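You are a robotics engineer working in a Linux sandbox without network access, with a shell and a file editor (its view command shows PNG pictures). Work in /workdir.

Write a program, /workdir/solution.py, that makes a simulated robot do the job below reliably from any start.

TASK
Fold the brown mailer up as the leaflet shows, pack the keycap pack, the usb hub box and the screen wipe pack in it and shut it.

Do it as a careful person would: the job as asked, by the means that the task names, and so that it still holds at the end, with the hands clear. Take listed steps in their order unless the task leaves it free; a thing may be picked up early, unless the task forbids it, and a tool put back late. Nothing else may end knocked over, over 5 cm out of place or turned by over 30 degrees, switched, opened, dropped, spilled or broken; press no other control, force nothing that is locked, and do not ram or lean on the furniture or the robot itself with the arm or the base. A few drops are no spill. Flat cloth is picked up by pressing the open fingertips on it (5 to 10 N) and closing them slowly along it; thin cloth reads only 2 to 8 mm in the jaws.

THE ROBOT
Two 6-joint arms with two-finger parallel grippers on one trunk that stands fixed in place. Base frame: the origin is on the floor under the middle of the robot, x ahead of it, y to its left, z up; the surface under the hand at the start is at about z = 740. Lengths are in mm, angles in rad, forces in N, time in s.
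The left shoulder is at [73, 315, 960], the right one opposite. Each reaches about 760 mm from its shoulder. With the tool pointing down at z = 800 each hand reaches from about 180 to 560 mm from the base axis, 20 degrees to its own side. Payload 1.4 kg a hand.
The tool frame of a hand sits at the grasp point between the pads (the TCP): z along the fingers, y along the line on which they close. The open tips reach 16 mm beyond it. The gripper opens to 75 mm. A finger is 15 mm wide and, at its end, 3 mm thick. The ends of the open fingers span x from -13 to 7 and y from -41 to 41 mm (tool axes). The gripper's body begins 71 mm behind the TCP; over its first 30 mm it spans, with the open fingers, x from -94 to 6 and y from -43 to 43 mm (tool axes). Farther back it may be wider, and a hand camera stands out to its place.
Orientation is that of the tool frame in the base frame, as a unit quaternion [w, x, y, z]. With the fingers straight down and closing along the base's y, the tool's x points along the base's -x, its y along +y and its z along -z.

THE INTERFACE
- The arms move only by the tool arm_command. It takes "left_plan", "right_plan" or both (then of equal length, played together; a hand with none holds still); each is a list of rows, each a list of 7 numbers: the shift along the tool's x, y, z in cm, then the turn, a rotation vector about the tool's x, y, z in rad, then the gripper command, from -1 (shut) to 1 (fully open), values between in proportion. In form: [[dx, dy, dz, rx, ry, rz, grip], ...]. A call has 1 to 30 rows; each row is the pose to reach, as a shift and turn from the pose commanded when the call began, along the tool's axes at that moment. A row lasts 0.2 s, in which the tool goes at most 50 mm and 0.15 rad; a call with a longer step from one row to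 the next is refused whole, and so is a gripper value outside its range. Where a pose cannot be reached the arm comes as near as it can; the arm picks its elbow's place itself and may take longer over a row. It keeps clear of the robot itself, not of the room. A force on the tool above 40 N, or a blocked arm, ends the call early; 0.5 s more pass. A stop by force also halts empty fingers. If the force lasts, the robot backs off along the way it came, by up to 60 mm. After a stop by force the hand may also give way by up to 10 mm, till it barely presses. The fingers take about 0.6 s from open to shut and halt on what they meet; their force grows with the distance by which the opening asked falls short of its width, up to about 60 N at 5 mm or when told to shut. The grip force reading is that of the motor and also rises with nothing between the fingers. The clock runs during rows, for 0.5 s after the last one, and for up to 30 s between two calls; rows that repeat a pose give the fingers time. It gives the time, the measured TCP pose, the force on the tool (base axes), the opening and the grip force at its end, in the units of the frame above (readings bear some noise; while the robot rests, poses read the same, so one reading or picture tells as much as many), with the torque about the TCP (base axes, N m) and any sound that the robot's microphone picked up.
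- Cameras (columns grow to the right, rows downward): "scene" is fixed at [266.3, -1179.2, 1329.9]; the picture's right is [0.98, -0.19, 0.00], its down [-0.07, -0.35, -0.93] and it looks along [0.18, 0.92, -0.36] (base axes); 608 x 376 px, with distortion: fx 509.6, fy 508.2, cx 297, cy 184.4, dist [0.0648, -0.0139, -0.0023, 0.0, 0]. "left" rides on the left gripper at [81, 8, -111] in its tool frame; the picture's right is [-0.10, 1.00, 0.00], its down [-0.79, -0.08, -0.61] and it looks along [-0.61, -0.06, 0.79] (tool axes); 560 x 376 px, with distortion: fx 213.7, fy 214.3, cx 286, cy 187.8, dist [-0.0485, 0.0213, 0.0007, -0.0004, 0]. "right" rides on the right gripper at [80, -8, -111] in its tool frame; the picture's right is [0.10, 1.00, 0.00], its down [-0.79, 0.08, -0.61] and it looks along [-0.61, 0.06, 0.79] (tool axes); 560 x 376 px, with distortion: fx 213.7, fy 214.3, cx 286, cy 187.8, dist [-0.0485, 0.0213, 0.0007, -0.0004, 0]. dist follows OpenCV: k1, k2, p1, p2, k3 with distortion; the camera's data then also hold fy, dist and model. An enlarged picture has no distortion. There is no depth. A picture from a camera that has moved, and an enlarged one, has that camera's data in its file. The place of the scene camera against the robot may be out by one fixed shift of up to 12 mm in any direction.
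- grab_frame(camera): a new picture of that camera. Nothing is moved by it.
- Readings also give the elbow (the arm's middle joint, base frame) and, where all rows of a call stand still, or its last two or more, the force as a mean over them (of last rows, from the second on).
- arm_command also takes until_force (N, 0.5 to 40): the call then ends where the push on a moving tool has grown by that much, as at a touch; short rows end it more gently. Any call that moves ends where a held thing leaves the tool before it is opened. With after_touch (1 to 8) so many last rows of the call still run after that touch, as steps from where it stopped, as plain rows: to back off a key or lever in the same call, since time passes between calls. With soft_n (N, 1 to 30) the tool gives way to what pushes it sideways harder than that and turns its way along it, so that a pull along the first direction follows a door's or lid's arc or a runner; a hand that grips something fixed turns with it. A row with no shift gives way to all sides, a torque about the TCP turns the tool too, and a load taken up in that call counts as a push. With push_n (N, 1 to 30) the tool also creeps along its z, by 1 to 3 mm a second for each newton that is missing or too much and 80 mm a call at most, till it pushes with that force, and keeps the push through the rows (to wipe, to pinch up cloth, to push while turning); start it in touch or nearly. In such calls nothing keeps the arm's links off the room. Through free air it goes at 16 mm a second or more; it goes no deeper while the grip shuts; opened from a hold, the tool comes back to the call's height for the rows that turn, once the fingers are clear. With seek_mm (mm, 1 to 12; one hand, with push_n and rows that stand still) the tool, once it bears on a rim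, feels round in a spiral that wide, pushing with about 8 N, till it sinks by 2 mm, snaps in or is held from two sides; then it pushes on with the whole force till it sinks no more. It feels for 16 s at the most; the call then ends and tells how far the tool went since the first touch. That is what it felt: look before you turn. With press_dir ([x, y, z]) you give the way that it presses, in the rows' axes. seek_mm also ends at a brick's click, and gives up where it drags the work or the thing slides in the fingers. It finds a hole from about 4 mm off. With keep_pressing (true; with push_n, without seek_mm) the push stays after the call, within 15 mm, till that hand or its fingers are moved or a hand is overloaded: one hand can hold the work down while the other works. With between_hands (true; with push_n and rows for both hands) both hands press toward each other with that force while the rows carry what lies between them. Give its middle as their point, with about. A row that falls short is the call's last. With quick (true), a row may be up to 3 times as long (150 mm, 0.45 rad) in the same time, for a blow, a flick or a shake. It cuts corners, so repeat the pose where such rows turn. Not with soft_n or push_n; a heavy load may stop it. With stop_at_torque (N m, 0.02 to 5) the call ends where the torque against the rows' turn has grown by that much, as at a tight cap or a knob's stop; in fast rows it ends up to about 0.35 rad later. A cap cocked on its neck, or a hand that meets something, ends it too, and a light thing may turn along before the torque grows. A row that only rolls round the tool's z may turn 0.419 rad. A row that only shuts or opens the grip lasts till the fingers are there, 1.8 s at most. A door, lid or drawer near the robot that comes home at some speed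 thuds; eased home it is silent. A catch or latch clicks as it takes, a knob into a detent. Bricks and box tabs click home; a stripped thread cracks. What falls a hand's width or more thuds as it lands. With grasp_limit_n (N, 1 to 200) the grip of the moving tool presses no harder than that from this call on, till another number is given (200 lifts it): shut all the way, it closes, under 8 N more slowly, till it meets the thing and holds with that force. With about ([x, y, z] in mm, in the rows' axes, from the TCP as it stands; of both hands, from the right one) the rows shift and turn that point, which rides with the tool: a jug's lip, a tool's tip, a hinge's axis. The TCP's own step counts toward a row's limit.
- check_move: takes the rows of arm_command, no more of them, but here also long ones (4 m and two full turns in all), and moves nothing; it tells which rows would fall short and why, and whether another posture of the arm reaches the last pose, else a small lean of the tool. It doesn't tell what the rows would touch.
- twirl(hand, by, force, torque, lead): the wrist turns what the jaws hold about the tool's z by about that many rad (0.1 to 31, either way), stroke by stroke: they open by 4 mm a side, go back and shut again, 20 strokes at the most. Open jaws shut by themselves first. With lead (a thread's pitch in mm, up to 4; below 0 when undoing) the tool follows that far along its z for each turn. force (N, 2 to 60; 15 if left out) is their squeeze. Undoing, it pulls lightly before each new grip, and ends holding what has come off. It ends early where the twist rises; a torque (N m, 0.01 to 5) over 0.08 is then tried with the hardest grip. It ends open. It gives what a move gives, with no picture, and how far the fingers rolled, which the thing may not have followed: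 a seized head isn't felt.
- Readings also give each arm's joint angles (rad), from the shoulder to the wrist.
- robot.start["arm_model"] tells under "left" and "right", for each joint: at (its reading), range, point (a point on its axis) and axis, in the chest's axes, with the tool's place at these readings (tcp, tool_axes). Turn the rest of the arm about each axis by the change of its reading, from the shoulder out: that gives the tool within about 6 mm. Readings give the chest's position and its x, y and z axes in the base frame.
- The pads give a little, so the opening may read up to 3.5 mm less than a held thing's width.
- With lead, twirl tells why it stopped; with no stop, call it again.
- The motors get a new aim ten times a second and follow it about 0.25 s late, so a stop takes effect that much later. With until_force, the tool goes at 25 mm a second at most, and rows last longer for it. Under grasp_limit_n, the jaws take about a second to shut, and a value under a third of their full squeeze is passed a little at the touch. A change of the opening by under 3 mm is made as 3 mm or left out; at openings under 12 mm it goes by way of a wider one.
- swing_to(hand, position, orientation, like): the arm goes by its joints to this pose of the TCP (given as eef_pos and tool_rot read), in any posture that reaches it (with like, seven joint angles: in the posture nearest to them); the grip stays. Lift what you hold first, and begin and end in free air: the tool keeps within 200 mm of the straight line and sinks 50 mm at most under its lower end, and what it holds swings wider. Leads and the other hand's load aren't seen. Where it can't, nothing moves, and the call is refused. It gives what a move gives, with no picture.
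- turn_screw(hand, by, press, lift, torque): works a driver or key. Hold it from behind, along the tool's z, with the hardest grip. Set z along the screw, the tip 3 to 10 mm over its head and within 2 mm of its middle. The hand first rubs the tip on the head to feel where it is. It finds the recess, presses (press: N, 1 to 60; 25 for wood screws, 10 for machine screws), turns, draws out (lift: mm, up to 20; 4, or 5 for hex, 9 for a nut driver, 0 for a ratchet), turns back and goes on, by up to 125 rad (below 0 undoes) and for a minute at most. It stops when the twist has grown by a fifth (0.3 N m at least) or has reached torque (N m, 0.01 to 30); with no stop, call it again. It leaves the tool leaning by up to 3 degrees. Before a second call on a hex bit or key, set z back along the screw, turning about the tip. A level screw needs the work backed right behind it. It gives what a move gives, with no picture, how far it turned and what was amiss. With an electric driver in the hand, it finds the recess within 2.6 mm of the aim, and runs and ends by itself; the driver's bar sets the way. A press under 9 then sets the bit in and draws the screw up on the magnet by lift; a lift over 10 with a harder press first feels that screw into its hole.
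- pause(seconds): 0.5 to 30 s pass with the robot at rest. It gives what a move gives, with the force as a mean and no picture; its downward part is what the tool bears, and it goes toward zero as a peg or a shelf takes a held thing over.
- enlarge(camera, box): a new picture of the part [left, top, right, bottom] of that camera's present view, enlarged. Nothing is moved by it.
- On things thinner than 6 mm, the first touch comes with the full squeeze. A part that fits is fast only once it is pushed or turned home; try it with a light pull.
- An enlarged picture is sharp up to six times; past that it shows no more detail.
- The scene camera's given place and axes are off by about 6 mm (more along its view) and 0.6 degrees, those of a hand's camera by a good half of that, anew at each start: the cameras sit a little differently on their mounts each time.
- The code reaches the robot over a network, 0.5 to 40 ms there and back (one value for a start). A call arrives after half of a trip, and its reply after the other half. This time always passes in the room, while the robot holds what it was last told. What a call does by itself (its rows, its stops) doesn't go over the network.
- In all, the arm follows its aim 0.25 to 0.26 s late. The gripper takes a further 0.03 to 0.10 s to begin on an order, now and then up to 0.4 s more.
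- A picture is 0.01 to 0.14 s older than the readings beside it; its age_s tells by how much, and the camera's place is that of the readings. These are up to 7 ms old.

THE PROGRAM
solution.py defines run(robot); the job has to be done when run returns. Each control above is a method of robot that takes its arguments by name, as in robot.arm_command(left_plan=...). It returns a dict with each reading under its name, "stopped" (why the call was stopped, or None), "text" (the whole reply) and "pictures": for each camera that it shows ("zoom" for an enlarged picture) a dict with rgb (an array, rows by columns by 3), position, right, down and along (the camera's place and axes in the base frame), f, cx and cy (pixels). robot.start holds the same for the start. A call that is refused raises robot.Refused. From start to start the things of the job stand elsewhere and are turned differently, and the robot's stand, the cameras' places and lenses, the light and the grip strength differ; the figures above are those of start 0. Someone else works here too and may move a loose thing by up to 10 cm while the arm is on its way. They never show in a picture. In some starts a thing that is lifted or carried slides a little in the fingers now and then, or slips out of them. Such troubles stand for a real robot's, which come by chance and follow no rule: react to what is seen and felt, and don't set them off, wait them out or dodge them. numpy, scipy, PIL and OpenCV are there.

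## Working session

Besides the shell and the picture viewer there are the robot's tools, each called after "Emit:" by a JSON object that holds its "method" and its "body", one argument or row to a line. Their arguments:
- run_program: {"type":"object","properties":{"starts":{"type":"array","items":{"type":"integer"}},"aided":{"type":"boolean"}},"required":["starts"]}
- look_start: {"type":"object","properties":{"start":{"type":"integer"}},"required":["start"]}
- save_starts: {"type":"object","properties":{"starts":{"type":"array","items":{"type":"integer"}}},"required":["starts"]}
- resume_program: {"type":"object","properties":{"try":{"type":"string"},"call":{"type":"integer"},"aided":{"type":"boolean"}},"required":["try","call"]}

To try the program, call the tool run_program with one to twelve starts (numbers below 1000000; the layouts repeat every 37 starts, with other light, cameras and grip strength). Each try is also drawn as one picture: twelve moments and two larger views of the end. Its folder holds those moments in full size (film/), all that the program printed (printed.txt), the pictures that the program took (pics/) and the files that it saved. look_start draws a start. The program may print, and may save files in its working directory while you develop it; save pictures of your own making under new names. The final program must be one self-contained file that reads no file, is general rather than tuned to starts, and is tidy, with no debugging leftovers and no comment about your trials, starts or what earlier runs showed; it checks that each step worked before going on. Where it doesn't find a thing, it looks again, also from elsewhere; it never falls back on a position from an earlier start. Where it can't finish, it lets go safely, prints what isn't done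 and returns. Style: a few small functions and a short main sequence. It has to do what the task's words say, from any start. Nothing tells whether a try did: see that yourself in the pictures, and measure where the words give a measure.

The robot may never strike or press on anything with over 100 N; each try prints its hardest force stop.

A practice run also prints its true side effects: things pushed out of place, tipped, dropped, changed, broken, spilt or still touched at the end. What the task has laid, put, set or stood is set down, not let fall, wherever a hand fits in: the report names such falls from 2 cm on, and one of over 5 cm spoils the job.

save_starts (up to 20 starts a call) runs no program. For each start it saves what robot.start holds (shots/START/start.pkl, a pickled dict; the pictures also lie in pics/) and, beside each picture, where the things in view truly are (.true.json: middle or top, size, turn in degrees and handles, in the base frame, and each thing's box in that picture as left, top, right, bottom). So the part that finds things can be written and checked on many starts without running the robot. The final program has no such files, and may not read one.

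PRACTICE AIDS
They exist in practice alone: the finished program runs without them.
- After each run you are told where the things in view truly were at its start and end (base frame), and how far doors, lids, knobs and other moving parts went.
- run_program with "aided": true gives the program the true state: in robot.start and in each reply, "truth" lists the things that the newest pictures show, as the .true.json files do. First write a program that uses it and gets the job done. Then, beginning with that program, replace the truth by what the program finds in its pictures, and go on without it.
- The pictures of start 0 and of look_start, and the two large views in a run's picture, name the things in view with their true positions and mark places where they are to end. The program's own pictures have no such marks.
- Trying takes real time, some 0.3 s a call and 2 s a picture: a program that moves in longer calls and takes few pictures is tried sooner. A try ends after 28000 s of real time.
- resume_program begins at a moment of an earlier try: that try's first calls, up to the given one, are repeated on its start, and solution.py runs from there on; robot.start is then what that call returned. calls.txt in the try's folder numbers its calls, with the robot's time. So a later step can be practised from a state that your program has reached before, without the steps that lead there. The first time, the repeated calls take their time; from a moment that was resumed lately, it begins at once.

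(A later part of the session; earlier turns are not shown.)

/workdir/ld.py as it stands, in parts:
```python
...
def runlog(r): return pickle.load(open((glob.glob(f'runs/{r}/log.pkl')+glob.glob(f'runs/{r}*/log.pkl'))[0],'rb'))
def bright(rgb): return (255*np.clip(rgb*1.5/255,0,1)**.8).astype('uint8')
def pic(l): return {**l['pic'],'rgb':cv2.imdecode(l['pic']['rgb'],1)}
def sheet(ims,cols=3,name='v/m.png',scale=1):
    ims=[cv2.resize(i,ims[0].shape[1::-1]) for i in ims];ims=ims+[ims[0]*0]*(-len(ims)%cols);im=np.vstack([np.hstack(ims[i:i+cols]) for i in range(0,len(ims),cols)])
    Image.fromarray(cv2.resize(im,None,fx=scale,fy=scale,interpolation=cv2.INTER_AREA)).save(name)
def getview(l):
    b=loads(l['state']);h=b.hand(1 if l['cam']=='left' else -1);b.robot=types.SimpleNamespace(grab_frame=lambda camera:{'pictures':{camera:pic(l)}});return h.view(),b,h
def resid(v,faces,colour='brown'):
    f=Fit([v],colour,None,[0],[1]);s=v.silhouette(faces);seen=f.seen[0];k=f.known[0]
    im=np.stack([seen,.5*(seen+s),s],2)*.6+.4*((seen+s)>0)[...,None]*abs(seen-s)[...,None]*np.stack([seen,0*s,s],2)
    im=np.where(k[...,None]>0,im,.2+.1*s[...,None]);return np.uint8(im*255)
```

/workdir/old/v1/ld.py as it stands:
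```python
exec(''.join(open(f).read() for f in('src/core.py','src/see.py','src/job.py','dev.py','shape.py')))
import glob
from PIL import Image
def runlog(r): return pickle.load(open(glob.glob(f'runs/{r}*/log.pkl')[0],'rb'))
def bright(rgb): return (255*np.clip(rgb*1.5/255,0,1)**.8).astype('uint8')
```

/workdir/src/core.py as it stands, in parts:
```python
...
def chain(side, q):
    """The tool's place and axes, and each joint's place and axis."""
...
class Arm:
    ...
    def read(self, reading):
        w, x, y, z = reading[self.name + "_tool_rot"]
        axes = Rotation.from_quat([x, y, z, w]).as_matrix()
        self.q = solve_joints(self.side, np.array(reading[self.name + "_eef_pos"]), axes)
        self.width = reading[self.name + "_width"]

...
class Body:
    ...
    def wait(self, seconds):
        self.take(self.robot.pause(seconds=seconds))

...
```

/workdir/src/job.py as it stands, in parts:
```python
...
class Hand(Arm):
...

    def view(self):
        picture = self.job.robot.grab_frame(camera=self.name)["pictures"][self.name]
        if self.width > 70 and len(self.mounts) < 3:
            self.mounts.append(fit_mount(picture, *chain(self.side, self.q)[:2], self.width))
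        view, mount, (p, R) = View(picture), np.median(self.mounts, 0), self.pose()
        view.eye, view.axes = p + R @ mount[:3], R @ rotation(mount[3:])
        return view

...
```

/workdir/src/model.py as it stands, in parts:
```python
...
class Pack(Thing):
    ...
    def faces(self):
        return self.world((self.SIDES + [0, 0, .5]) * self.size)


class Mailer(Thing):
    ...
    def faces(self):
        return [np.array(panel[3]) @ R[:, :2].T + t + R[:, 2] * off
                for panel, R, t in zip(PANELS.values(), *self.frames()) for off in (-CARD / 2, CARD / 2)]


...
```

```bash
cd /workdir && cat dev.py && cat ld.py && cat dry.py && ls runs | tail -8
```

```text
# ---- development harness
import pickle, base64, traceback, time, sys, types, io, zlib
np.set_printoptions(precision=1,suppress=True,linewidth=200)
NAME={'front wall':'front','back wall':'back','lid':'lid','tuck flap':'tuck'};SHORT=dict(front='F',back='B',lid='Lid',tuck='T')
for _s,_k in((1,'left'),(-1,'right')):
    for _a,_b,_c in(('front ear','front ear','fe'),('back ear','back ear','be'),('outer wall','outer','o'),('wall top','top','t'),('inner wall','inner','i'),('lid wing','wing','w')): NAME[_k+' '+_a]=(_b,_s);SHORT[_b,_s]=_k[0]+_c
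def true_mailer(T,fresh):
    m=T['brown mailer'];an=[np.radians(m['yaw']+90)]
    for k,o in(('front wall',90),('back wall',-90),('left outer wall',0),('right outer wall',180)):
        if k in fresh and 'fake' not in T[k]: an+=[np.arctan2(T[k]['axis'][1],T[k]['axis'][0])-np.radians(o)]*2
    r=Mailer(*m['centre'][:2],np.degrees(np.angle(np.exp(2j*np.array(an)).sum())/2));r.folds.update({v:float(T[k]['now']) for k,v in NAME.items() if k in T});return r
def I(x): return str(np.round(x).astype(int).tolist()).replace(',','')
class Spy:
    def __init__(s,r):
        s.r=r;s.start=r.start;s.Refused=r.Refused;s.n=0;s.f=open('out.txt','w');s.T={};s.fresh=set();s.log=[];s.marks={};s.tag='';s.kw={};s.job=None;s.last=r.start;s.old={};s.moves=[];s.looks=[]
        s.seen(r.start)
        if 'scene' in r.start.get('pictures',{}): s.scene={k:v for k,v in r.start['pictures']['scene'].items() if k!='rgb'}
    def seen(s,r):
        if r.get('truth'):
            d={t['name'].replace('brown mailer ',''):t for t in r['truth']};s.T.update(d);s.fresh=set(d)
            for w,sg in(('back',1),('front',-1)):
                for sd,k in((1,'left'),(-1,'right')):
                    if w+' wall' not in d and f'{k} {w} ear' in d:
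                        a=np.array(d[f'{k} {w} ear']['axis'])*sd;s.T[w+' wall']=dict(s.T.get(w+' wall',{}),now=np.degrees(np.arctan2(a[2]*sg,np.hypot(*a[:2])*np.sign(a[0]))),fake=1);s.fresh.add(w+' wall')
    def P(s,*a): print(*a,file=s.f,flush=True)
    def __getattr__(s,name):
        def call(**kw):
            r=getattr(s.r,name)(**kw);s.n+=1;s.seen(r);s.kw=kw
            if 't' in r and 'left_width' in r: s.last=r
            if r.get('stopped'): s.P('! STOPPED',s.n,r['stopped'][:110])
            for l in r['text'].split('\n'):
                if name=='arm_command' and l.strip() and not l.startswith(('t:','left_','right_','left joints','right joints','chest','stopped','truth')): s.P('!',s.n,l[:200])
            for k,p in (r.get('pictures') or {}).items():
                if name in('grab_frame','enlarge'): s.log.append(dict(n=s.n,tag=s.tag,cam=kw['camera'],pic={**p,'rgb':cv2.imencode('.png',p['rgb'])[1]},T=dict(s.T),fresh=s.fresh,state=s.state()))
            return r
        return call
    def state(s):
        if s.job is None: return
        s.job.robot=None;b=zlib.compress(pickle.dumps(s.job));s.job.robot=s;return b
    def mark(s,name): s.marks[name]=dict(n=s.n,state=s.state(),scene=s.scene,T=dict(s.T))
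    def zoom(s,P,half,tag=''):
        c=s.scene;d=np.array(P)-c['position'];z=d@c['along'];s.tag=tag
        x=c['cx']+c['f']*(d@c['right'])/z;y=c['cy']+c['f']*(d@c['down'])/z;h=c['f']*half/z
        s.enlarge(camera='scene',box=[int(v) for v in(max(0,x-1.6*h),max(0,y-h),min(608,x+1.6*h),min(376,y+h))]);s.tag=''
    def new(s,k,v):
        r='' if s.old.get(k)==v else v;s.old[k]=v;return r
    def place(s,x,y,turn):
        a,b=getattr(s.job,'gauge',(Thing(),Thing()));return np.r_[b.world(a.local(np.array([x,y,740])))[:2],turn-a.place[2]+b.place[2]]
    def packs(s):
        o='';m=s.job.mailer
        for p in s.job.packs:
            if p.name in s.fresh:
                t=s.T[p.name];q=s.place(*t['centre'][:2],t['yaw'])
                if s.new(p.name,str((t['centre'],t['yaw'],t.get('tilt')))): o+=f" {p.name[:3]}{I(m.local(np.r_[q[:2],t['centre'][2]]))}{(q[2]-m.place[2]+90)%180-90:.0f}/{t.get('tilt')}"
        return o
    def st(s,tag=''):
        b=s.job;m=b.mailer
        o=f"{tag} #{s.n} "+' '.join(s.new(a.name,f"{a.name[0].upper()}{I(m.local(a.tip()))}e{I(m.axes.T@(a.tip()-a.aim.tip))}w{a.width:.0f}"+(f"f{s.last[a.name+'_contact_force'][2]:.0f}" if a.name+'_plan' in s.kw and s.last[a.name+'_contact_force'][2]>8 else '')) for a in b.arms)
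        if 'brown mailer' in s.fresh: t=s.T['brown mailer'];o+=s.new('M',f" M{I(s.place(*true_mailer(s.T,s.fresh).place)-m.place)}"+(f"/{t.get('tilt')}" if t.get('tilt') else ''))
        o+=' '+' '.join(s.new(k,f"{SHORT[NAME[k]]}={round(s.T[k]['now'])}") for k in sorted(s.fresh) if k in NAME and (abs(s.T[k]['now'])>1.6 or k in s.old))
        s.P('   '+' '.join((o+s.packs()).split()))
def _wrap(cls,name,after):
    f=getattr(cls,name)
    def g(*a,**k):
        try: return f(*a,**k)
        finally: after(*a,**k)
    setattr(cls,name,g)
def _caller():
    f=sys._getframe(2)
    while f.f_code.co_name in('g','go','travel','follow','<genexpr>','<lambda>'): f=f.f_back
    return f.f_code.co_name
def _went(b,ways,step=8,**k):
    S.st(_caller())
    for a in ways:
        if not a.aim.push.any(): S.moves.append((a.side,step,_caller(),a.q,a.wanted,a.command,a.drive))
def _agree(f,_=Fit.agreement): S.agree=_(f);return S.agree
def _looked(b,*c,hands=(),**k):
    m=b.mailer;o=f"look {len(hands) and hands[0].name[0]} #{S.n} {I(m.place)} a={S.agree:.2f}"
    t=true_mailer(S.T,S.fresh) if S.T else None
    if t: o+=f" err{m.place-S.place(*t.place)}"
    for n,a in m.folds.items():
        if S.new(('est',n),f'{a:.1f}') not in('','0.0') or (t and abs(t.folds[n]-a)>8): o+=f" {SHORT[n]}={a:.0f}"+(f"({t.folds[n]:.0f})" if t else '')
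    S.P(' '+' '.join(o.split()));S.looks.append((S.n,c,len(hands) or 2))
def _locate(th,views,_=locate):
    r=_(th,views);t=S.T.get(th.name);o=''
    if t and r: e=th.place-S.place(*t['centre'][:2],t['yaw']);e[2]=(e[2]+90)%180-90;o=f'err{e}'
    S.P(f' locate #{S.n}',th.name[:6],r,I(th.place),o);return r
def hooks():
    global locate
    _wrap(Body,'go',_went);_wrap(Body,'wait',lambda b,t:S.st('wait'));_wrap(Job,'look',_looked);Fit.agreement=_agree;locate=_locate
    _wrap(Arm,'learn',lambda a,m,c,_:S.P('  learn',a.name,m*np.repeat([1,1000],3),np.sqrt(np.diag(c))*np.repeat([1,1000],3),round(S.agree,2)))
class Unp(pickle.Unpickler):
    def find_class(s,m,n): return globals()[n] if not m.startswith(('numpy','builtins','copyreg')) and n in globals() else super().find_class(m,n)
def loads(b): return Unp(io.BytesIO(zlib.decompress(b))).load()
_m=types.ModuleType('sol');sys.modules['sol']=_m
for _k,_v in list(globals().items()):
    if isinstance(_v,type) and _v.__module__==Spy.__module__ and _v is not Spy: setattr(_m,_k,_v);_v.__module__='sol'
FIRST,LAST,TRIES=0,99,1
def run(robot):
    global S
    S=Spy(robot);hooks()
    try:
        if 'STATE' in globals():
            d=pickle.loads(base64.b64decode(STATE));b=loads(d['state']);b.robot=S;S.n=d['n'];S.scene=d['scene'];S.T={**d['T'],**S.T} if S.T else {}
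        else: b=Job(S)
        S.job=b
        if 'test' in globals(): return test(b)
        for i,(name,step,*args) in list(enumerate(steps(b)))[FIRST:LAST+1]:
            S.mark(str(i));S.P(f'== {i} {name} call {S.n} t={S.last["t"]:.0f}')
            step(b,*args) if TRIES==1 else attempt(b,step,*args)
            if i==0 and S.T: b.gauge=(true_mailer(S.T,S.fresh),Thing(*b.mailer.place));S.P(' sites',I(b.first_site),I(b.site))
        S.mark(str(i+1));S.P(f'== END call {S.n} t={S.last["t"]:.0f}')
    except Exception as e:
        S.P('== FAIL',repr(e),[f'{f.name}:{f.lineno}' for f in traceback.extract_tb(e.__traceback__) if f.name!='g']);S.zoom(S.job.mailer.world((0,0,80)),200,'fail')
    finally: pickle.dump(dict(log=S.log,marks=S.marks,moves=S.moves,looks=S.looks),open('log.pkl','wb'))
for _f in('src/core.py','src/model.py','src/see.py','src/job.py','src/steps.py','dev.py','shape.py'): exec(compile(open(_f).read(),_f,'exec'))
import glob
from PIL import Image
def runlog(r): return pickle.load(open((glob.glob(f'runs/{r}/log.pkl')+glob.glob(f'runs/{r}*/log.pkl'))[0],'rb'))
def bright(rgb): return (255*np.clip(rgb*1.5/255,0,1)**.8).astype('uint8')
def pic(l): return {**l['pic'],'rgb':cv2.imdecode(l['pic']['rgb'],1)}
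def sheet(ims,cols=3,name='v/m.png',scale=1):
    ims=[cv2.resize(i,ims[0].shape[1::-1]) for i in ims];ims=ims+[ims[0]*0]*(-len(ims)%cols);im=np.vstack([np.hstack(ims[i:i+cols]) for i in range(0,len(ims),cols)])
    Image.fromarray(cv2.resize(im,None,fx=scale,fy=scale,interpolation=cv2.INTER_AREA)).save(name)
def getview(l):
    b=loads(l['state']);h=b.hand(1 if l['cam']=='left' else -1);b.robot=types.SimpleNamespace(grab_frame=lambda camera:{'pictures':{camera:pic(l)}});return h.view(),b,h
def resid(v,faces,colour='brown'):
    f=Fit([v],colour,None,[0],[1]);s=v.silhouette(faces);seen=f.seen[0];k=f.known[0]
    im=np.stack([seen,.5*(seen+s),s],2)*.6+.4*((seen+s)>0)[...,None]*abs(seen-s)[...,None]*np.stack([seen,0*s,s],2)
    im=np.where(k[...,None]>0,im,.2+.1*s[...,None]);return np.uint8(im*255)
# python3 dry.py 'starts' FIRST LAST : kinematic dry run with collision margins
import sys,inspect as insp
exec(open('ld.py').read())
import json
def truth(s):
    T={}
    for c in['scene','left','right']:
        for t in json.load(open(f'shots/{s}/pics/000_{c}.true.json'))['things']: T[t['name']]=t
    return T
rows={1:[],-1:[]};adv=Arm.advance
def advance(s,aim):
    r=adv(s,aim);rows[s.side].append((s.wanted,aim));return r
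Arm.advance=advance
def panel_gap(Z,m):
    R,t=m.frames();best=(99,'','')
    for k,X in Z.items():
        if k=='finger' and not FAST: X=X[np.tile(_F[:,2]<-12,2)]
        for i,(n,pn) in enumerate(PANELS.items()):
            L=(X[:,:3]-t[i])@R[i];O=np.float32(pn[3]);near=(abs(L[:,2])<X[:,3]+8)&(L[:,:2]>O.min(0)-45).all(1)&(L[:,:2]<O.max(0)+45).all(1)
            for l,r in zip(L[near],X[near,3]):
                g=np.hypot(max(0,-cv2.pointPolygonTest(O,(l[0],l[1]),True)),l[2])-r-1.5
                if g<best[0]: best=(round(g),k,n)
    return best
class Fake:
    Refused=KeyError
    def reading(s):
        r=dict(text='click',stopped=None)
        for a in b.arms:
            p,R=chain(a.side,a.wanted)[:2];q=Rotation.from_matrix(R).as_quat();w=a.aim.width
            if w==0 and (a.load or any(f.f_code.co_name=='take' for f,_ in traceback.walk_stack(sys._getframe()))): w=CUR.size[1]
            r.update({a.name+'_eef_pos':p,a.name+'_tool_rot':[q[3],*q[:3]],a.name+'_width':w})
        return r
    def arm_command(s,**k):
        global FAST
        n=max(map(len,rows.values()));W={};fs=[];f=sys._getframe(1)
        while f: fs.append((f.f_code.co_name,f.f_lineno));f=f.f_back
        FAST='travel' in dict(fs)
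        def bad(k,v,*x):
            if k not in W or v<W[k][0]: W[k]=(round(float(v),2),*x)
        for i in sorted(set(range(0,n,max(1,n//8)))|{n-1}) if ON else []:
            Z={}
            for a in b.arms:
                sd=a.side;q,aim=rows[sd][i] if rows[sd] else (a.wanted,a.aim);Z[sd]=spheres(sd,solve_joints(sd,aim.tip-TIP*aim.axes[:,2],aim.axes),aim.width)
                if not rows[sd]: continue
                if joint_room(q)<.07: bad('room%d'%sd,joint_room(q),q.round(2).tolist(),i)
                for nm,X in Z[sd].items():
                    z=(X[:,2]-X[:,3]).min()-740
                    if nm!='finger' and z<20: bad('table',z,sd,nm)
                    g=(np.hypot(np.clip(X[:,0]-130,0,None),np.clip(abs(X[:,2]-870)-22,0,None))-X[:,3]).min()
                    if nm!='upper' and g<15: bad('platform',g,sd,nm)
                g=panel_gap(Z[sd],b.mailer)
                if g[0]<4 and (FAST or g[1]!='finger'): bad('panel',*g,sd,i)
            g=gap(Z[1],Z[-1])
            if g[0]<20: bad('arms',*g,i)
        ln=[f'{a}:{l}' for a,l in fs if a not in('go','play','travel','follow','<module>','<lambda>')][:3]
        if W and str(ln) not in SEEN: SEEN.add(str(ln));print(' ',*ln,n,W)
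        rows[1].clear();rows[-1].clear();return s.reading()
    def pause(s,**k): return s.reading()
    def grab_frame(s,**k): return s.start
Hand.view=Hand.calibrate=lambda h:None
def look(job,*c,hands=(),place=LOOKOUT):
    job.travel({h:[h.at(*place,frame=Thing(*np.clip(job.mailer.place,(290,-40,-8),(420,130,12))))] for h in hands or job.arms})
    if 'tuck' in c: job.mailer.folds['lid']=-17
Job.look=look
def locate(th,views):
    if not th.place.any(): t=T.get(th.name) or T['brown mailer'];th.put(*t['centre'][:2],t['yaw']+90*(th.name=='mailer'))
    return True
for st in eval(sys.argv[1]):
    SEEN=set();T=truth(st);S=Fake();S.start=pickle.load(open(f'shots/{st}/start.pkl','rb'));b=Job(S);print('start',st)
    for i,(name,step,*args) in list(enumerate(steps(b)))[:int(sys.argv[3])+1]:
        ON=i>=int(sys.argv[2]);CUR=args and args[0];p0=getattr(CUR,'place',None)
        try: step(b,*args)
        except Trouble as e: print('  TROUBLE',name,e,[f'{f.name}:{f.lineno}' for f in traceback.extract_tb(e.__traceback__)]);break
        if ON and p0 is not None and abs(CUR.place-p0)[:2].max()>1: print('  moved',CUR.name,I(p0),I(CUR.place))
051_start14
052_start14
053_start14
054_start14
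055_start14
056_start0
056_start17
056_start22
```

```bash
cd /workdir && for s in 0 17 22; do grep -E "learn" runs/056_start$s/out.txt | cut -c1-220; echo; done
```

```text
  learn left [ -1.6  -3.9   5.    3.8 -42.3   5. ] [0.2 0.2 0.4 2.8 2.7 1.6] 0.98
  learn right [-18.3  11.3  14.3   5.  -77.1  73.9] [0.5 0.8 0.9 4.  3.5 5.5] 0.97
  learn left [-2.  -1.4 -1.3 -1.5  1.7 -3.2] [0.2 0.2 0.3 2.3 1.6 1.6] 0.98
  learn right [-8.6  1.6  4.1 11.2 -3.9 19. ] [0.7 1.  0.5 3.2 3.5 4. ] 0.97
  learn left [-0.5 -0.1 -0.  -1.2  0.3  3.8] [0.2 0.2 0.3 2.5 2.4 1.7] 0.98
  learn right [ 21.6  -9.6  -2.7  11.3  13.9 -83.4] [0.3 0.5 0.4 1.8 2.4 2.8] 0.98
  learn left [-0.9 -0.2 -0.9  2.1  0.2 -1.6] [0.3 0.2 0.2 2.3 2.  1.3] 0.98
  learn right [-5.8  3.5 -1.3 11.1  2.9 15. ] [0.4 0.5 0.5 2.6 2.3 2.3] 0.98
  learn left [ 0.2  0.7  0.1  0.7  4.6 -2.6] [0.6 0.7 0.7 3.9 5.2 4. ] 0.97
  learn right [-4.   1.8 -1.7  3.9 -5.3 17.7] [0.5 0.6 0.6 3.3 2.8 3.3] 0.98

  learn left [ -3.3   4.5   1.9 -15.1  16.3  -7.8] [0.4 0.7 0.6 3.  3.6 2.7] 0.98
  learn right [  4.5   6.2  -0.3 -11.1 -42.   35.1] [0.3 0.3 0.6 4.8 3.1 2.1] 0.98
  learn left [-3.1  1.6  1.5 -1.1  5.8 -9.5] [0.6 0.9 0.5 3.1 3.8 4.8] 0.96
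  learn right [-6.   3.1  1.6 11.3 -3.6 25.8] [0.2 0.2 0.3 2.1 2.  1.5] 0.98
  learn left [-1.  -1.8 -1.2 -0.1  2.7  1.4] [0.4 0.4 0.6 2.4 3.2 1.9] 0.98
  learn right [  2.   -4.8  -0.7  -2.6  11.3 -87.9] [0.3 0.3 0.2 2.2 2.  1.7] 0.98
  learn left [-0.1 -1.   0.3 -4.2 -0.  -0.3] [0.4 0.6 0.6 3.6 3.3 3.2] 0.97
  learn right [-2.4  0.9 -0.7  8.5  9.2 14.4] [0.2 0.2 0.2 2.  1.6 1.1] 0.98
  learn left [-3.   0.4 -1.2  2.4  5.7 -5.4] [0.3 0.4 0.4 2.8 2.7 2.6] 0.98
  learn right [-3.4  2.3 -1.5  3.5 10.1 -6.3] [0.6 0.4 0.4 3.8 3.3 3.4] 0.97

  learn left [  0.5   9.6   7.9 -17.3 -21.7  26.6] [0.4 0.5 0.5 3.8 3.4 3. ] 0.98
  learn right [ -0.6   7.   -3.  -39.3 -23.1  20.7] [0.3 0.3 0.4 3.1 2.9 1.7] 0.98
  learn left [  0.3  -0.2   1.  -10.6  -2.2   7.1] [0.6 0.8 0.6 3.  3.9 3.6] 0.97
  learn right [-4.3  4.5  0.4 13.8  7.4 30.2] [0.3 0.2 0.3 2.  1.9 1.6] 0.98
  learn left [-0.8 -1.6 -1.2  2.7 -0.5  2. ] [0.4 0.4 0.3 2.2 2.4 2.7] 0.98
  learn right [  5.5  -5.2   0.1  18.8  11.6 -81.2] [0.2 0.2 0.3 2.3 2.5 1.9] 0.98
  learn left [-0.9 -0.7 -1.4 -0.1  3.8 -0.7] [0.3 0.3 0.5 2.4 2.3 1.9] 0.98
  learn right [-4.3  1.5 -1.1  5.2 10.3 16. ] [0.2 0.2 0.2 2.1 1.8 1.2] 0.98
  learn left [ 0.6  0.4 -0.9  3.5 -4.9 -0.8] [0.3 0.4 0.5 2.8 2.6 2.4] 0.98
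  learn right [-6.7  2.9  0.3  6.7  8.4  2.1] [0.6 0.6 0.5 3.2 5.9 5.3] 0.97
```

```bash
cd /workdir && cat > t10.py <<'EOF'
exec(open('ld.py').read())
np.set_printoptions(precision=3)
for r in ('056_start0','056_start22'):
  L=runlog(r)['log'];ims=[]
  for l in L[:16]:
    if l['cam']=='scene': continue
    v,b,h=getview(l);p,R=chain(h.side,h.q)[:2]
    print(l['n'],l['cam'],h.q,(h.command-h.q)*1000//1,'cam in tool',R.T@(l['pic']['position']-p),l['pic'].get('age_s'),np.median(h.mounts,0))
    if l['cam']=='right': ims+=[bright(pic(l)['rgb']),resid(v,b.mailer.faces())]
sheet(ims[2:10],4,scale=.7)
EOF
python3 t10.py; grep -n "" runs/056_start22/calls.txt | sed -n 1,14p | cut -c1-160
```

```text
2 left [-0.088 -0.314  0.521  1.107 -0.043  0.094] [ -8. -14.  19. -27.  26. -28.] cam in tool [  80.443    8.94  -110.008] 0.038 [  81.07     5.996 -113.968   -0.494   -0.543    1.599]
3 right [ 0.091 -0.325  0.527  1.102  0.004 -0.064] [ -4.  -8.  13. -22.  25. -30.] cam in tool [  80.356   -9.331 -110.468] 0.036 [  81.378   -6.847 -108.252   -0.535   -0.476    1.414]
5 left [-0.359  0.048  0.304  0.988 -0.127  0.398] [-11.  14. -26. -18. -18.  30.] cam in tool [  80.714    9.651 -110.323] 0.029 [  81.049    6.277 -114.002   -0.493   -0.544    1.6  ]
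6 right [ 0.373  0.052  0.3    0.987  0.094 -0.385] [  7.  12. -24. -18.  25. -39.] cam in tool [  80.269  -10.501 -110.495] 0.049 [  81.422   -6.69  -108.276   -0.535   -0.477    1.415]
8 left [-0.072  0.327  0.268  0.987 -0.456  1.445] [  7.  21. -30.  32. -32.  60.] cam in tool [  80.226   10.793 -109.821] 0.032 [  81.028    6.559 -113.984   -0.491   -0.545    1.601]
9 right [ 0.094  0.358  0.235  1.014  0.414 -1.344] [ -8.  17. -24.  23.  32. -62.] cam in tool [  79.25   -13.074 -109.341] 0.028 [  81.389   -6.831 -108.3     -0.535   -0.476    1.415]
11 left [-0.46  -0.08   0.752  0.505 -0.128 -0.475] [-15. -22.  16. -25.  43. -73.] cam in tool [  80.714    8.2   -109.589] 0.038 [  81.028    6.559 -113.984   -0.491   -0.545    1.601]
12 right [ 0.487 -0.033  0.722  0.511  0.075  0.574] [  6. -20.  16. -22. -37.  69.] cam in tool [  80.395   -2.177 -109.207] 0.045 [  81.389   -6.831 -108.3     -0.535   -0.476    1.415]
14 left [-0.415  0.338  0.327  0.759 -0.201  1.463] [  7.  20. -20.  25.  21.  53.] cam in tool [  80.816   10.427 -110.28 ] 0.02 [  81.028    6.559 -113.984   -0.491   -0.545    1.601]
15 right [ 0.433  0.375  0.299  0.772  0.168 -1.367] [ -9.  21. -21.  24. -17. -58.] cam in tool [  80.376  -12.512 -110.806] 0.031 [  81.389   -6.831 -108.3     -0.535   -0.476    1.415]
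17 left [-0.267 -0.035  0.419  0.875 -0.543  0.956] [  8. -14.  21.  17. -31. -26.] cam in tool [  80.591    8.853 -109.771] 0.048 [  81.028    6.559 -113.984   -0.491   -0.545    1.601]
18 right [ 0.294  0.01   0.393  0.88   0.493 -0.922] [-13. -24.  20.  21.  31.  29.] cam in tool [  81.757   -4.462 -109.217] 0.031 [  81.389   -6.831 -108.3     -0.535   -0.476    1.415]
20 left [ 0.002 -0.065  0.456  0.908 -0.565  1.014] [ -2. -20.  16.  16. -21.   4.] cam in tool [  80.74     9.07  -110.144] 0.029 [  81.028    6.559 -113.984   -0.491   -0.545    1.601]
21 right [ 0.431  0.464 -0.146  1.002  0.529 -0.923] [  7.  20. -25.  36.  21. -19.] cam in tool [  81.352   -6.357 -111.512] 0.041 [  81.389   -6.831 -108.3     -0.535   -0.476    1.415]
23 left [-0.053 -0.237  0.468  1.118 -0.074  0.135] [ -7. -19. -23.  29.  30. -35.] cam in tool [  81.046    8.847 -110.5  ] 0.041 [  81.028    6.559 -113.984   -0.491   -0.545    1.601]
24 right [ 0.083 -0.202  0.441  1.126  0.032 -0.079] [ -8. -21.  16.  31. -28.  30.] cam in tool [  81.68    -7.056 -111.728] 0.043 [  81.389   -6.831 -108.3     -0.535   -0.476    1.415]
2 left [-0.082 -0.314  0.521  1.105 -0.033  0.087] [  8. -20.  19.  19. -24.  15.] cam in tool [  80.83     9.634 -110.024] 0.05 [  83.178    7.563 -107.622   -0.492   -0.547    1.601]
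3 right [ 0.097 -0.314  0.527  1.097  0.009 -0.074] [-10. -19.  12. -17.  20. -20.] cam in tool [  80.24    -8.523 -110.543] 0.043 [  80.394   -9.358 -113.06    -0.534   -0.481    1.408]
5 left [-0.365  0.047  0.298  0.991 -0.125  0.403] [ -5.  15. -20. -21. -20.  25.] cam in tool [  80.571    9.328 -110.035] 0.021 [  83.226    7.461 -107.602   -0.493   -0.546    1.601]
6 right [ 0.366  0.051  0.304  0.987  0.103 -0.403] [ 14.  13. -28. -18.  16. -21.] cam in tool [  80.639   -9.857 -110.71 ] 0.049 [  80.433   -9.462 -113.1     -0.535   -0.481    1.408]
8 left [-0.131  0.32   0.281  0.948 -0.435  1.408] [  7.  15. -19.  22. -31.  59.] cam in tool [  80.478   10.238 -109.967] 0.036 [  83.274    7.36  -107.582   -0.493   -0.546    1.6  ]
9 right [ 0.036  0.28   0.332  0.958  0.453 -1.458] [ -4.  20. -31.  28.  29. -57.] cam in tool [  79.703  -12.415 -109.231] 0.034 [  80.394   -9.565 -113.14    -0.535   -0.48     1.407]
11 left [-0.545 -0.055  0.742  0.486 -0.064 -0.528] [-12. -21.   7.   5.  35. -66.] cam in tool [  80.7      8.807 -110.036] 0.03 [  83.274    7.36  -107.582   -0.493   -0.546    1.6  ]
12 right [ 0.452 -0.161  0.82   0.484  0.119  0.501] [ 10. -18.  17. -27. -38.  72.] cam in tool [  79.845   -1.764 -109.694] 0.044 [  80.394   -9.565 -113.14    -0.535   -0.48     1.407]
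14 left [-0.479  0.358  0.307  0.747 -0.161  1.431] [  8.  18. -21.  25.  18.  54.] cam in tool [  80.754   10.086 -110.165] 0.025 [  83.274    7.36  -107.582   -0.493   -0.546    1.6  ]
15 right [ 0.404  0.276  0.419  0.696  0.205 -1.441] [ -9.  13. -17.  26. -20. -54.] cam in tool [  80.744  -11.607 -111.188] 0.042 [  80.394   -9.565 -113.14    -0.535   -0.48     1.407]
17 left [-0.344 -0.036  0.43   0.824 -0.492  0.918] [  9. -13.  15.  22. -33. -40.] cam in tool [  80.639    8.463 -109.991] 0.044 [  83.274    7.36  -107.582   -0.493   -0.546    1.6  ]
18 right [ 0.245 -0.089  0.468  0.848  0.536 -1.022] [ -9. -28.  35.  23.  31.  48.] cam in tool [  80.928   -2.786 -108.997] 0.019 [  80.394   -9.565 -113.14    -0.535   -0.48     1.407]
20 left [-0.394  0.125  0.276  0.882 -0.541  0.998] [ -9.  16. -21.  25. -19.  15.] cam in tool [  80.57     9.476 -110.001] 0.033 [  83.274    7.36  -107.582   -0.493   -0.546    1.6  ]
21 right [ 0.196 -0.251  0.607  0.832  0.518 -0.898] [ -8. -24.  31. -33. -21.  21.] cam in tool [  81.528   -7.195 -110.103] 0.029 [  80.394   -9.565 -113.14    -0.535   -0.48     1.407]
23 left [-0.145 -0.241  0.475  1.112 -0.012  0.057] [ 14. -20.  -4.  23.  16. -17.] cam in tool [  80.806    8.964 -110.348] 0.047 [  83.274    7.36  -107.582   -0.493   -0.546    1.6  ]
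24 right [ 0.013 -0.297  0.517  1.105  0.068 -0.189] [-10.  12. -28.  31. -22.  26.] cam in tool [  80.941   -7.984 -111.31 ] 0.033 [  80.394   -9.565 -113.14    -0.535   -0.48     1.407]
1:1 2.2 s arm_command
2:2 2.2 s grab_frame
3:3 2.5 s grab_frame
4:4 4.9 s arm_command
5:5 4.9 s grab_frame
6:6 5.5 s grab_frame
7:7 7.8 s arm_command
8:8 7.9 s grab_frame
9:9 8.5 s grab_frame
10:10 11.2 s arm_command
11:11 11.2 s grab_frame
12:12 11.8 s grab_frame
13:13 14.9 s arm_command
14:14 14.9 s grab_frame
```

View /workdir/v/m.png

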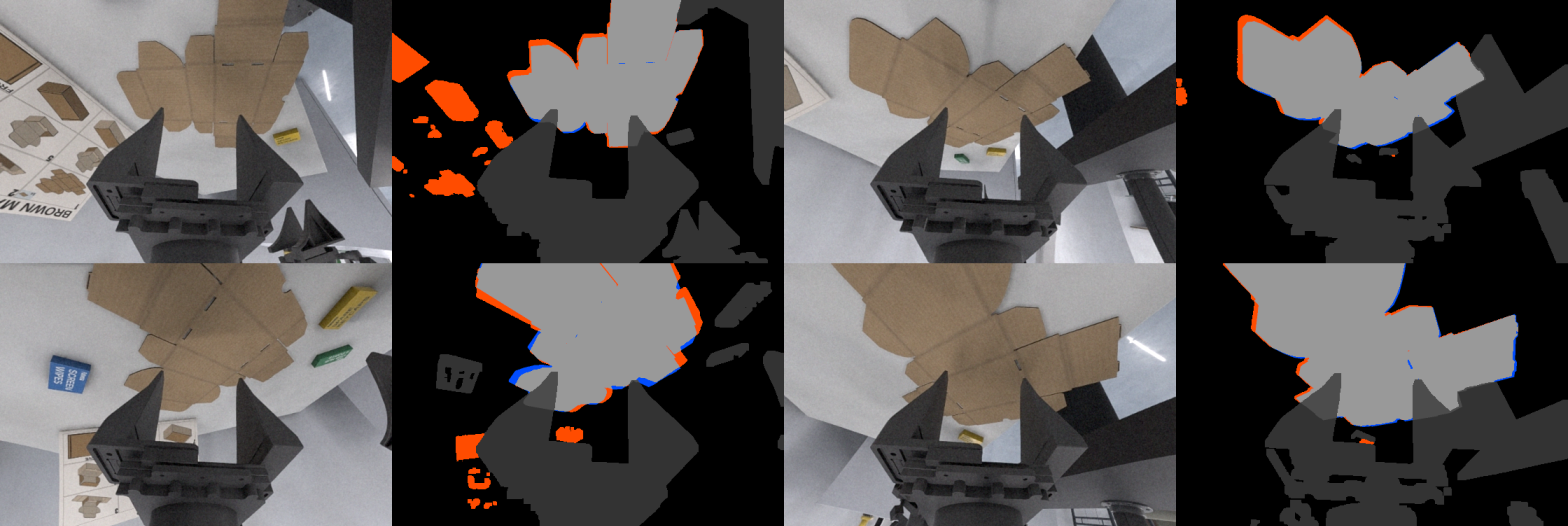

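```bash
cd /workdir && python3 - <<'EOF'
import re
s=open('src/job.py').read()
s=s.replace('''    def view(self):
        picture =''','''    def view(self):
        self.job.wait(1)
        picture =''')
open('src/job.py','w').write(s)
EOF
sed -n '/== 4/,$p' runs/056_start0/out.txt | cut -c1-200; echo; sed -n '/== 1/,$p' runs/056_start22/out.txt | cut -c1-220 | tail -14;  sed -n '/== 1/,$p' runs/056_start17/out.txt | cut -c1-220 | tail -14
```

```text
== 4 raise the lid call 37 t=42
   look #38 L[34 152 197]e[-1 3 -3]w0 R[-89 -123 199]e[0 1 -1]w0
 look 0 #40 [404 89 36] a=0.83 err[-0.4 -2.1 -0.5]
   slide #41 L[-8 130 53]e[-8 5 -3]w0 R[-3 -123 52]e[-3 2 -4]w0 M[0 2 1]
   slide #42 L[-4 128 12]e[-4 3 -2]w0 R[-2 -124 13]e[-2 1 -1]w0
   slide #43 L[1 121 15]e[1 -4 1]w0
   slide #44 L[-1 128 6]e[-1 3 0]w0 R[3 -124 12]e[3 1 6]w0
   slide #45 L[0 129 5]e[0 4 -1]w0f12 R[2 -126 11]e[2 -1 5]w0f12
   slide #46 L[-1 129 5]e[-1 -4 -1]w0 R[-6 -124 11]e[17 -8 5]w0 M[-3 1 -1]
   slide #47 L[0 138 6]e[0 -3 0]w0 R[-43 -109 10]e[3 -4 4]w0 M[-18 1 -6]
   slide #48 L[0 147 6]e[0 -1 0]w0 R[-69 -93 10]e[0 0 4]w0 M[-34 1 -10]
   slide #49
   slide #50
   slide #51 L[0 143 48]e[0 -4 3]w0 R[-70 -93 49]e[-1 0 0]w0
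   look #52 L[-2 152 203]e[6 0 3]w0 R[-45 -145 203]e[6 -1 3]w0 M[11 -1 5]
 look 0 #54 [374 90 25] a=0.85 err[ 3. -0.6 -0.7]
   slide #55 L[-7 127 54]e[-7 2 -2]w0 R[-4 -124 51]e[-4 1 -5]w0 M[-3 1 1]
   slide #56 L[-6 127 13]e[-6 2 -1]w0 R[-3 -125 12]e[-3 0 -2]w0
   slide #57 L[3 121 15]e[3 -4 1]w0 R[-1 -124 13]e[-1 1 -1]w0
   slide #58 L[1 127 6]e[1 2 0]w0f9 R[2 -124 11]e[2 1 5]w0 M[-2 2 1]
   slide #59 L[2 128 5]e[2 3 -1]w0f11 R[2 -124 10]e[2 1 4]w0f12
   slide #60 L[0 128 6]e[2 -3 0]w0 R[-7 -124 10]e[16 -6 4]w0 M[-5 1 -1]
   slide #61 L[-1 130 6]e[1 -2 0]w0 R[-18 -120 10]e[5 -3 4]w0 M[-10 1 -2]
   slide #62 L[-1 131 5]e[1 -1 -1]w0 R[-20 -120 10]e[2 -2 4]w0 M[-11 0 -2]
   slide #63 L[1 128 47]e[2 -2 1]w0 R[-20 -121 49]e[0 -2 0]w0
   look #64 L[-9 154 201]e[0 1 1]w0 R[-51 -145 203]e[0 -1 3]w0 M[3 -1 2]
 look 0 #66 [362 90 21] a=0.91 err[-1.2 -0.5 -1.2]
   holding #67 L[-8 156 201]e[-1 1 1]w0 R[-3 -39 52]e[-3 1 -4]w0 M[1 1 1]
   holding #68 R[-2 -40 28]e[-2 0 -3]w0
   holding #69 R[-1 -41 15]e[-1 -1 1]w0
   holding #70 R[-2 -43 8]e[-2 -3 2]w0f26
   look #71 L[-9 155 199]e[-3 2 -1]w0 R[-2 -43 8]e[-2 -3 2]w0
 look l #72 [362 88 21] a=0.98 err[-1.1 -2.4 -1.7]
   lift_back #73 L[192 89 24]e[-3 2 -3]w70 R[-1 -41 8]e[-2 -3 2]w0 M[1 2 2]
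   lift_back #74 L[186 85 5]e[0 1 2]w70
   lift_back #76 L[103 84 129]e[1 -1 0]w70 B=53 lw=7 Lid=12
   wait #77 B=54
   lift_back #78 L[175 92 94]e[-1 1 0]w70 B=24 lw=1 Lid=0
   look #79 L[-3 154 202]e[4 1 2]w0
 look l #80 [363 90 21] a=0.98 err[ 0.3 -0.5 -1.4] B=24(24)
   fold_back #81 L[169 95 95]e[-2 0 -2]w70 R[-3 -42 8]e[-2 -3 2]w0 M[0 0 1]
   fold_back #82 L[183 92 52]e[-2 2 -2]w70
   fold_back #84 L[19 109 137]e[17 7 3]w71 R[-4 -42 8]e[-2 -2 2]w0 M[-2 1 3] B=79 lw=45 Lid=6 T=-2
   wait #85 L[6 110 131]e[4 9 -3]w70 R[-4 -41 8]e[-2 -2 2]w0 lw=56
   fold_back #86 L[164 102 126]e[1 0 0]w70 B=36 lw=34 Lid=0
   look #87 L[-3 150 203]e[3 -2 3]w0
 look l #88 [363 86 22] a=0.79 err[ 2.1 -5.8 -2. ] B=42(36) Lid=-8(-0) lw=0(34)
   holding #89 L[-4 156 202]e[-1 -1 2]w0 R[1 -34 57]e[1 1 1]w0 M[-2 6 2]
== 5 stand the front wall up call 89 t=142
   look #90 L[-5 152 201]e[0 -1 1]w0 R[-56 -147 204]e[-2 -4 4]w0
 look 0 #92 [359 88 20] a=0.82 err[-1.9 -3.2 -3.2] B=45(36) Lid=-12(-0) lw=0(34)
   slide #93 L[-5 127 55]e[-5 2 -1]w0 R[-7 -125 51]e[-7 0 -5]w0 M[2 3 3]
   slide #94 L[-5 127 13]e[-5 2 -1]w0 R[-2 -125 12]e[-2 0 -2]w0
   slide #95 L[3 123 15]e[3 -2 1]w0 R[1 -124 14]e[1 1 0]w0
   slide #96 L[-2 127 6]e[-2 2 0]w0 R[1 -124 11]e[1 1 5]w0
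   slide #97 L[-1 128 5]e[-1 3 -1]w0f11 R[1 -127 10]e[1 -2 4]w0f12
   slide #98 L[0 119 5]e[-3 15 -1]w0f16 R[-8 -136 9]e[11 10 3]w0 M[3 -4 2]
   slide #99 L[5 95 4]e[-2 14 -2]w0f16 R[-36 -164 9]e[1 0 3]w0 M[7 -27 -2]
   slide #100 L[8 72 4]e[-3 14 -2]w0f17 R[-56 -184 8]e[-1 -1 2]w0 M[10 -47 -5]
   slide #101 L[11 47 4]e[-2 13 -2]w0f19 R[-73 -203 8]e[0 -3 2]w0 M[14 -68 -8]
   slide #102 L[12 47 3]e[-2 13 -3]w0f19 R[-73 -204 8]e[0 -3 2]w0
   slide #103 R[-73 -203 8]e[0 -3 2]w0
   slide #104 L[14 45 45]e[3 -2 2]w0 R[-74 -202 49]e[0 2 1]w0 B=35
   look #105 L[-25 148 204]e[5 -2 4]w0 R[-25 -149 203]e[5 1 3]w0 M[13 21 12]
 look 0 #107 [374 17 12] a=0.82 err[ 0.8 -3.2 -0.2] B=49(35) Lid=-17(-0) lw=0(34)
   slide #108 L[-6 128 55]e[-6 3 -1]w0 R[-4 -126 53]e[-4 -1 -3]w0 M[-1 3 0]
   slide #109 L[-3 127 14]e[-3 2 0]w0 R[-2 -126 13]e[-2 -1 -1]w0 B=36
   slide #110 L[0 124 14]e[0 -1 0]w0 R[-1 -126 14]e[-1 -1 0]w0
   slide #111 L[-1 124 6]e[-1 -1 0]w0 R[-1 -125 10]e[-1 0 4]w0
   slide #112 L[0 125 5]e[0 0 -1]w0f10 R[-1 -126 9]e[-1 -1 3]w0f11
   slide #113 L[1 125 5]e[-4 7 -1]w0f10 R[-8 -128 9]e[14 3 3]w0 M[-2 2 0]
   slide #114 L[1 119 5]e[-7 10 -1]w0f13 R[-41 -136 8]e[2 1 2]w0 M[-7 -4 -4]
   slide #115 L[2 118 4]e[-6 9 -2]w0f15 R[-43 -137 8]e[0 0 2]w0
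   slide #116 L[2 117 4]e[-6 9 -2]w0f16 R[-43 -137 8]e[0 -1 2]w0
   slide #117 L[6 117 47]e[4 -1 2]w0 R[-42 -137 50]e[1 0 2]w0 B=35
   look #118 L[-24 149 205]e[6 -1 5]w0 R[-24 -148 205]e[6 2 5]w0 M[7 14 8]
 look 0 #120 [367 9 8] a=0.81 err[-0. -4.2 -0.3] B=52(35) Lid=-20(-0) lw=0(34)
   slide #121 L[-6 129 52]e[-6 4 -4]w0 R[-6 -126 53]e[-6 -1 -3]w0 M[0 4 0]
   slide #122 L[-4 128 13]e[-4 3 -1]w0 R[-3 -126 14]e[-3 -1 0]w0
   slide #123 L[1 124 15]e[1 -1 1]w0 R[2 -124 14]e[2 1 0]w0 B=36
   slide #124 L[-2 125 6]e[-2 0 0]w0 R[1 -124 10]e[1 1 4]w0
   slide #125 L[-1 126 5]e[-1 1 -1]w0f12 R[1 -125 9]e[1 0 3]w0f13
   slide #126 L[-1 124 5]e[-9 8 -1]w0f12 R[-13 -130 8]e[13 2 2]w0 M[-2 2 -1]
   slide #127 L[0 122 5]e[-8 7 -1]w0f14 R[-23 -133 8]e[3 -1 2]w0 M[-4 0 -2]
   slide #128 L[1 122 4]e[-8 6 -2]w0f14 R[-24 -133 8]e[2 -1 2]w0
   slide #129 L[4 121 46]e[4 -1 2]w0 R[-22 -133 50]e[1 0 2]w0
   look #130 L[-25 149 204]e[5 -1 4]w0 R[-24 -148 204]e[6 2 4]w0 M[4 9 6]
 look 0 #132 [364 6 5] a=0.83 err[ 0.1 -3. -0.3] B=49(36) Lid=-15(-0) lw=0(34)
   slide #133 L[-7 128 53]e[-7 3 -3]w0 R[-6 -128 53]e[-6 -3 -3]w0 M[0 3 0]
   slide #134 L[-4 127 13]e[-4 2 -1]w0 R[-4 -127 12]e[-4 -2 -2]w0
   slide #135 L[1 124 14]e[1 -1 0]w0 R[1 -125 15]e[1 0 1]w0
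   slide #136 L[-2 126 6]e[-2 1 0]w0 R[1 -125 9]e[1 0 3]w0
   slide #137 L[-3 126 5]e[-3 1 -1]w0f15 R[1 -126 9]e[1 -1 3]w0f14
   slide #138 L[-2 126 5]e[-9 7 -1]w0f12 R[-4 -127 8]e[12 3 2]w0
   slide #139 L[-1 125 5]e[-9 7 -1]w0f13 R[-11 -130 8]e[4 1 2]w0 M[-1 2 -1]
   slide #140 L[-1 124 4]e[-8 6 -2]w0f15 R[-13 -130 8]e[3 0 2]w0 M[-2 1 -1]
   slide #141 L[2 125 47]e[3 0 2]w0 R[-12 -132 50]e[1 -1 2]w0
== FAIL Trouble('the mailer does not slide') ['run:1268', 'stand_front:934', 'place_mailer:704']

   take #30 R[208 -222 12]e[0 2 0]w75
   take #31 R[208 -224 7]e[-1 -1 0]w75
   take #32 R[208 -225 6]e[0 -2 -1]w49 scr[202 -229 8]-2/0
   make_room #33 R[238 -218 38]e[1 -3 0]w49 scr[233 -221 40]37/0
   make_room #34 R[236 -217 15]e[0 -2 -1]w49 scr[230 -221 17]38/1
   make_room #35 R[238 -217 7]e[1 -2 -1]w49 scr[231 -222 9]39/1
   release #36 R[238 -215 8]e[1 0 0]w70 scr[231 -221 8]39/0
   make_room #37 R[243 -209 132]e[6 5 4]w70
== 2 set the packs aside call 37 t=40
   inspect #38 L[-178 156 65]e[-11 0 -5]w75 R[236 -213 129]e[0 2 1]w70
 locate #39 keycap True [302 189 -5] err[-1.4 -5.5  0.8]
! 40 left hand out of reach, approached as far as the arm can: row 2 (row 2: the arm would meet the robot's body; short by 5.0 mm and 0.0 rad)
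   inspect #40 L[-176 146 32]e[-5 2 0]w75
== FAIL Trouble('a move fell short') ['run:1268', 'make_room:794', 'take:753', '<genexpr>:753', 'inspect:726', 'travel:574', 'travel:251', 'go:245', 'play:275']
== 1 set the packs aside call 24 t=23
== 2 set the packs aside call 24 t=23
   inspect #25 L[72 345 69]e[-10 3 -1]w75 R[-77 -139 219]e[0 2 -1]w75 M[0 0 0]
 locate #26 keycap True [249 219 18] err[ 0.8 -3.8 -1.7]
   inspect #27 L[63 343 32]e[-6 5 0]w75 R[-77 -138 219]e[0 2 -1]w75
 locate #28 keycap True [249 220 18] err[ 0.9 -2.9 -1.4]
   take #29 L[65 339 21]e[-4 1 -1]w75 R[-77 -139 219]e[0 2 -1]w75
   take #30 L[70 339 12]e[0 1 0]w75
! 31 left hand out of reach, approached as far as the arm can: row 1 (row 1: the arm would meet the robot's body; short by 6.0 mm and 0.0 rad)
   take #31 L[71 340 12]e[1 1 5]w75 R[-77 -138 219]e[0 2 -1]w75
== FAIL Trouble('a move fell short') ['run:1268', 'make_room:794', 'take:755', 'follow:577', 'follow:256', 'go:245', 'play:275']
```

```bash
cd /workdir && ls runs/056_start0/ runs/056_start0/film; sed -n 83,87p runs/056_start0/calls.txt; tail -1 runs/056_start0/calls.txt; sed -n 1,60p x5.py | cut -c1-260
```

```text
runs/056_start0/:
calls.txt
film
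film.png
log.pkl
out.txt
pics
printed.txt
solution.py

runs/056_start0/film:
00_0s.png
01_11s.png
02_28s.png
03_45s.png
04_61s.png
05_72s.png
06_93s.png
07_107s.png
08_139s.png
09_156s.png
10_187s.png
11_199s.png
83 117.7 s arm_command
84 119.2 s arm_command
85 131.7 s pause
86 136.9 s arm_command
87 138.9 s arm_command
142 199.2 s enlarge
def front(b):
    at=b.at;s=-1;H=(90,35,14)
    def P(A,R,T,out=0,ov=0,first=False):
        lam=-7+.3*A if first else np.interp(A,[10,100,140],[-10,-10,-18]);mu=max(lam,A-90)
        p=folded('front',(-119-out,42,0),A)-ov*np.array([sin(mu),0,cos(mu)])
        return at(s,p,(90,np.interp(A,[20,90],[25,38]),lam),36,(R*cos(A)+T*sin(A),0,-R*sin(A)+T*cos(A)),-1)
    b.go(s,at(s,(-110,120,70),(90,28,0),40),step=30);S.st('','right')
    b.go(-s,at(-s,(20,10,30),H,0),step=30);b.go(-s,at(-s,(20,10,6),H,0),at(-s,(20,10,6),H,0,(0,0,-22)),at(-s,(20,10,6),H,0,(-4,0,-22)))
    b.go(s,P(0,0,0,9,-25,1),step=30)
    b.go(s,P(0,0,0,9,0,1),P(0,0,-2,9,0,1),P(0,2,-2,0,0,1),P(0,8,-2,0,0,1),step=5);S.st('in')
    for A,T in((2,1),(8,2),(15,3),(25,3),(35,3),(45,3),(55,3)): b.go(s,P(A,9,T,0,0,1),step=4);S.st(f'up{A}')
    b.go(s,P(55,0,3,0,0,1),P(55,0,0,10,0,1),step=4);S.st('rel');r=S.T['front wall']['now']
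    if r<8: raise Trouble('no lift')
    ov=min(12,62*sin(r)-3)
    b.go(s,P(r+15,0,0,12,0),P(r,0,0,10,ov),step=10)
    for top,dwell in((125,0),(125,15),(138,15),(146,15),(152,15)):
        R=lambda A:np.interp(A,[20,60,100],[7,2,0]);T=lambda A:np.interp(A,[20,125,150],[4,3.5,7])
        b.go(s,P(r,0,0,0,ov),P(r,R(r),0,0,ov),P(r,R(r),1,0,ov),step=5)
        for k,A in enumerate(np.linspace(r+10,top,6)):
            b.go(s,P(A,R(A),T(A),0,ov),step=5)
            if not dwell or k==5: S.st(f'A{A:.0f}')
        if S.T['front wall']['now']<100 and 'DRY' not in globals(): raise Trouble('lost')
        if dwell: b.wait(dwell);S.st('dwelt',[-20,0,30,90] if top>140 else None)
        b.go(s,*[P(A,0,1,0,ov) for A in np.linspace(top,.6*top,6)],P(.46*top,0,0,2,ov),step=6)
        S.st(f'rel');r=S.T['front wall']['now']
        if r>85: break
    b.mailer.folds['front']=r
    b.go(s,P(r-10,0,0,30,ov));b.go(s,at(s,(-20,120,100),(90,35,-10)),step=25);S.mark('front')
def back(b):
    at=b.at;s=1;H=(90,30,-5)
    b.go(s,at(s,(20,10,6),(90,35,14)),at(s,(20,10,30),(90,35,14)));b.go(s,at(s,(120,130,80),(62,36,4),70),step=30);S.st('look','scene');truepose(b)
    b.go(-s,at(-s,(0,40,40),H,0),step=30);b.go(-s,at(-s,(0,40,6),H,0),at(-s,(0,40,6),H,0,(0,0,-18)))
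    def L(A,R,T,out=0,up=0): return at(s,folded(('wing',1),(216.3+out,100+.37*out,up),min(A/3,6),min(A*.65,12),A),(62,36,4-.5*A),70,(-R*.93*cos(A*1.3)-T*sin(A),-R*.37,-R*.93*sin(A*1.3)+T*cos(A)),1)
    b.go(s,L(0,0,0,10,25),step=30)
    b.go(s,L(0,0,0,10),L(0,0,-2,10),L(0,2,-2),L(0,5,-1),step=6);S.st('in','right')
    for a in([1,3,10],[20],[30],[40],[45],[50],[55]): b.go(s,*[L(A,5,1) for A in a],step=6);S.st(f'up{a[-1]}')
    b.go(s,L(55,0,1),L(55,0,0,14),step=6);S.st('lift');r=S.T['back wall']['now']
    def P(A,bend=1,R=None,out=0,ov=16):
        I=lambda *v:np.interp(A,[10,40,80,100,125,155],v)
        lam=I(-2,8,20,15,5,5);mu=max(lam,A+7*bend-90);a=A+4*bend
        R=I(5,3,1.5,1.5,1,0) if R is None else R;T=I(1.5,1.5,1.2,1.2,1.8,4.5)*bend
        p=folded(('wing',1),(216.3+out,100+.37*out,0),4*bend,7*bend,A)+ov*np.array([sin(mu),0,-cos(mu)])
        k=I(0,0,0,0,1,1);p=p*(1-k)+k*folded('lid',(152,79,-2),7,A)
        return at(s,p,(I(62,65,85,95,107,107),I(36,36,42,48,56,56),-lam),70,(-R*cos(a)-T*sin(a),-R*I(.37,.2,0,0,0,0),-R*sin(a)+T*cos(a)),1)
    ov=min(16,70*sin(r)-4)
    b.go(s,P(r+15,0,0,14,ov),P(r,0,0,14,ov),step=20)
    b.go(s,P(r,0,0,0,ov),P(r,0,None,0,ov),P(r,0,None,0,ov),*[P(A,ov=ov) for A in np.linspace(r+10,82,6)],step=8);S.st('up82')
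    if S.T['back wall']['now']<70 and 'DRY' not in globals(): raise Trouble('lost')
    b.go(s,P(70,.6),P(55,.2,0),P(40,0,0),P(36,0,0,5));S.st('rest');r=S.T['back wall']['now']
    b.go(-s,at(-s,(0,40,20),H),step=6);H=(90,35,0)
    b.go(-s,at(-s,(0,178,30),H,70),step=25);b.go(-s,at(-s,(0,178,6),H,70),at(-s,(0,178,6),H,70,(0,0,-20)));S.st('hold','right')
    for top,dwell in((125,0),(125,15),(138,15),(146,15),(152,15)):
        b.go(s,P(r,0,0),*[P(A) for A in np.linspace(r+15,top,12)],step=10)
        S.st(f'top{top}')
        if dwell: b.wait(dwell);S.st('dwelt')
        b.go(s,*[P(A) for A in np.linspace(top,95,6)],P(.5*top,0,0,5),step=10)
        S.st('rel');r=S.T['back wall']['now']
        if r>85: break
    b.mailer.folds['back']=r
    b.go(s,P(r-8,0,0,35));S.st('later',[20,0,90,150]);S.mark('back')
```

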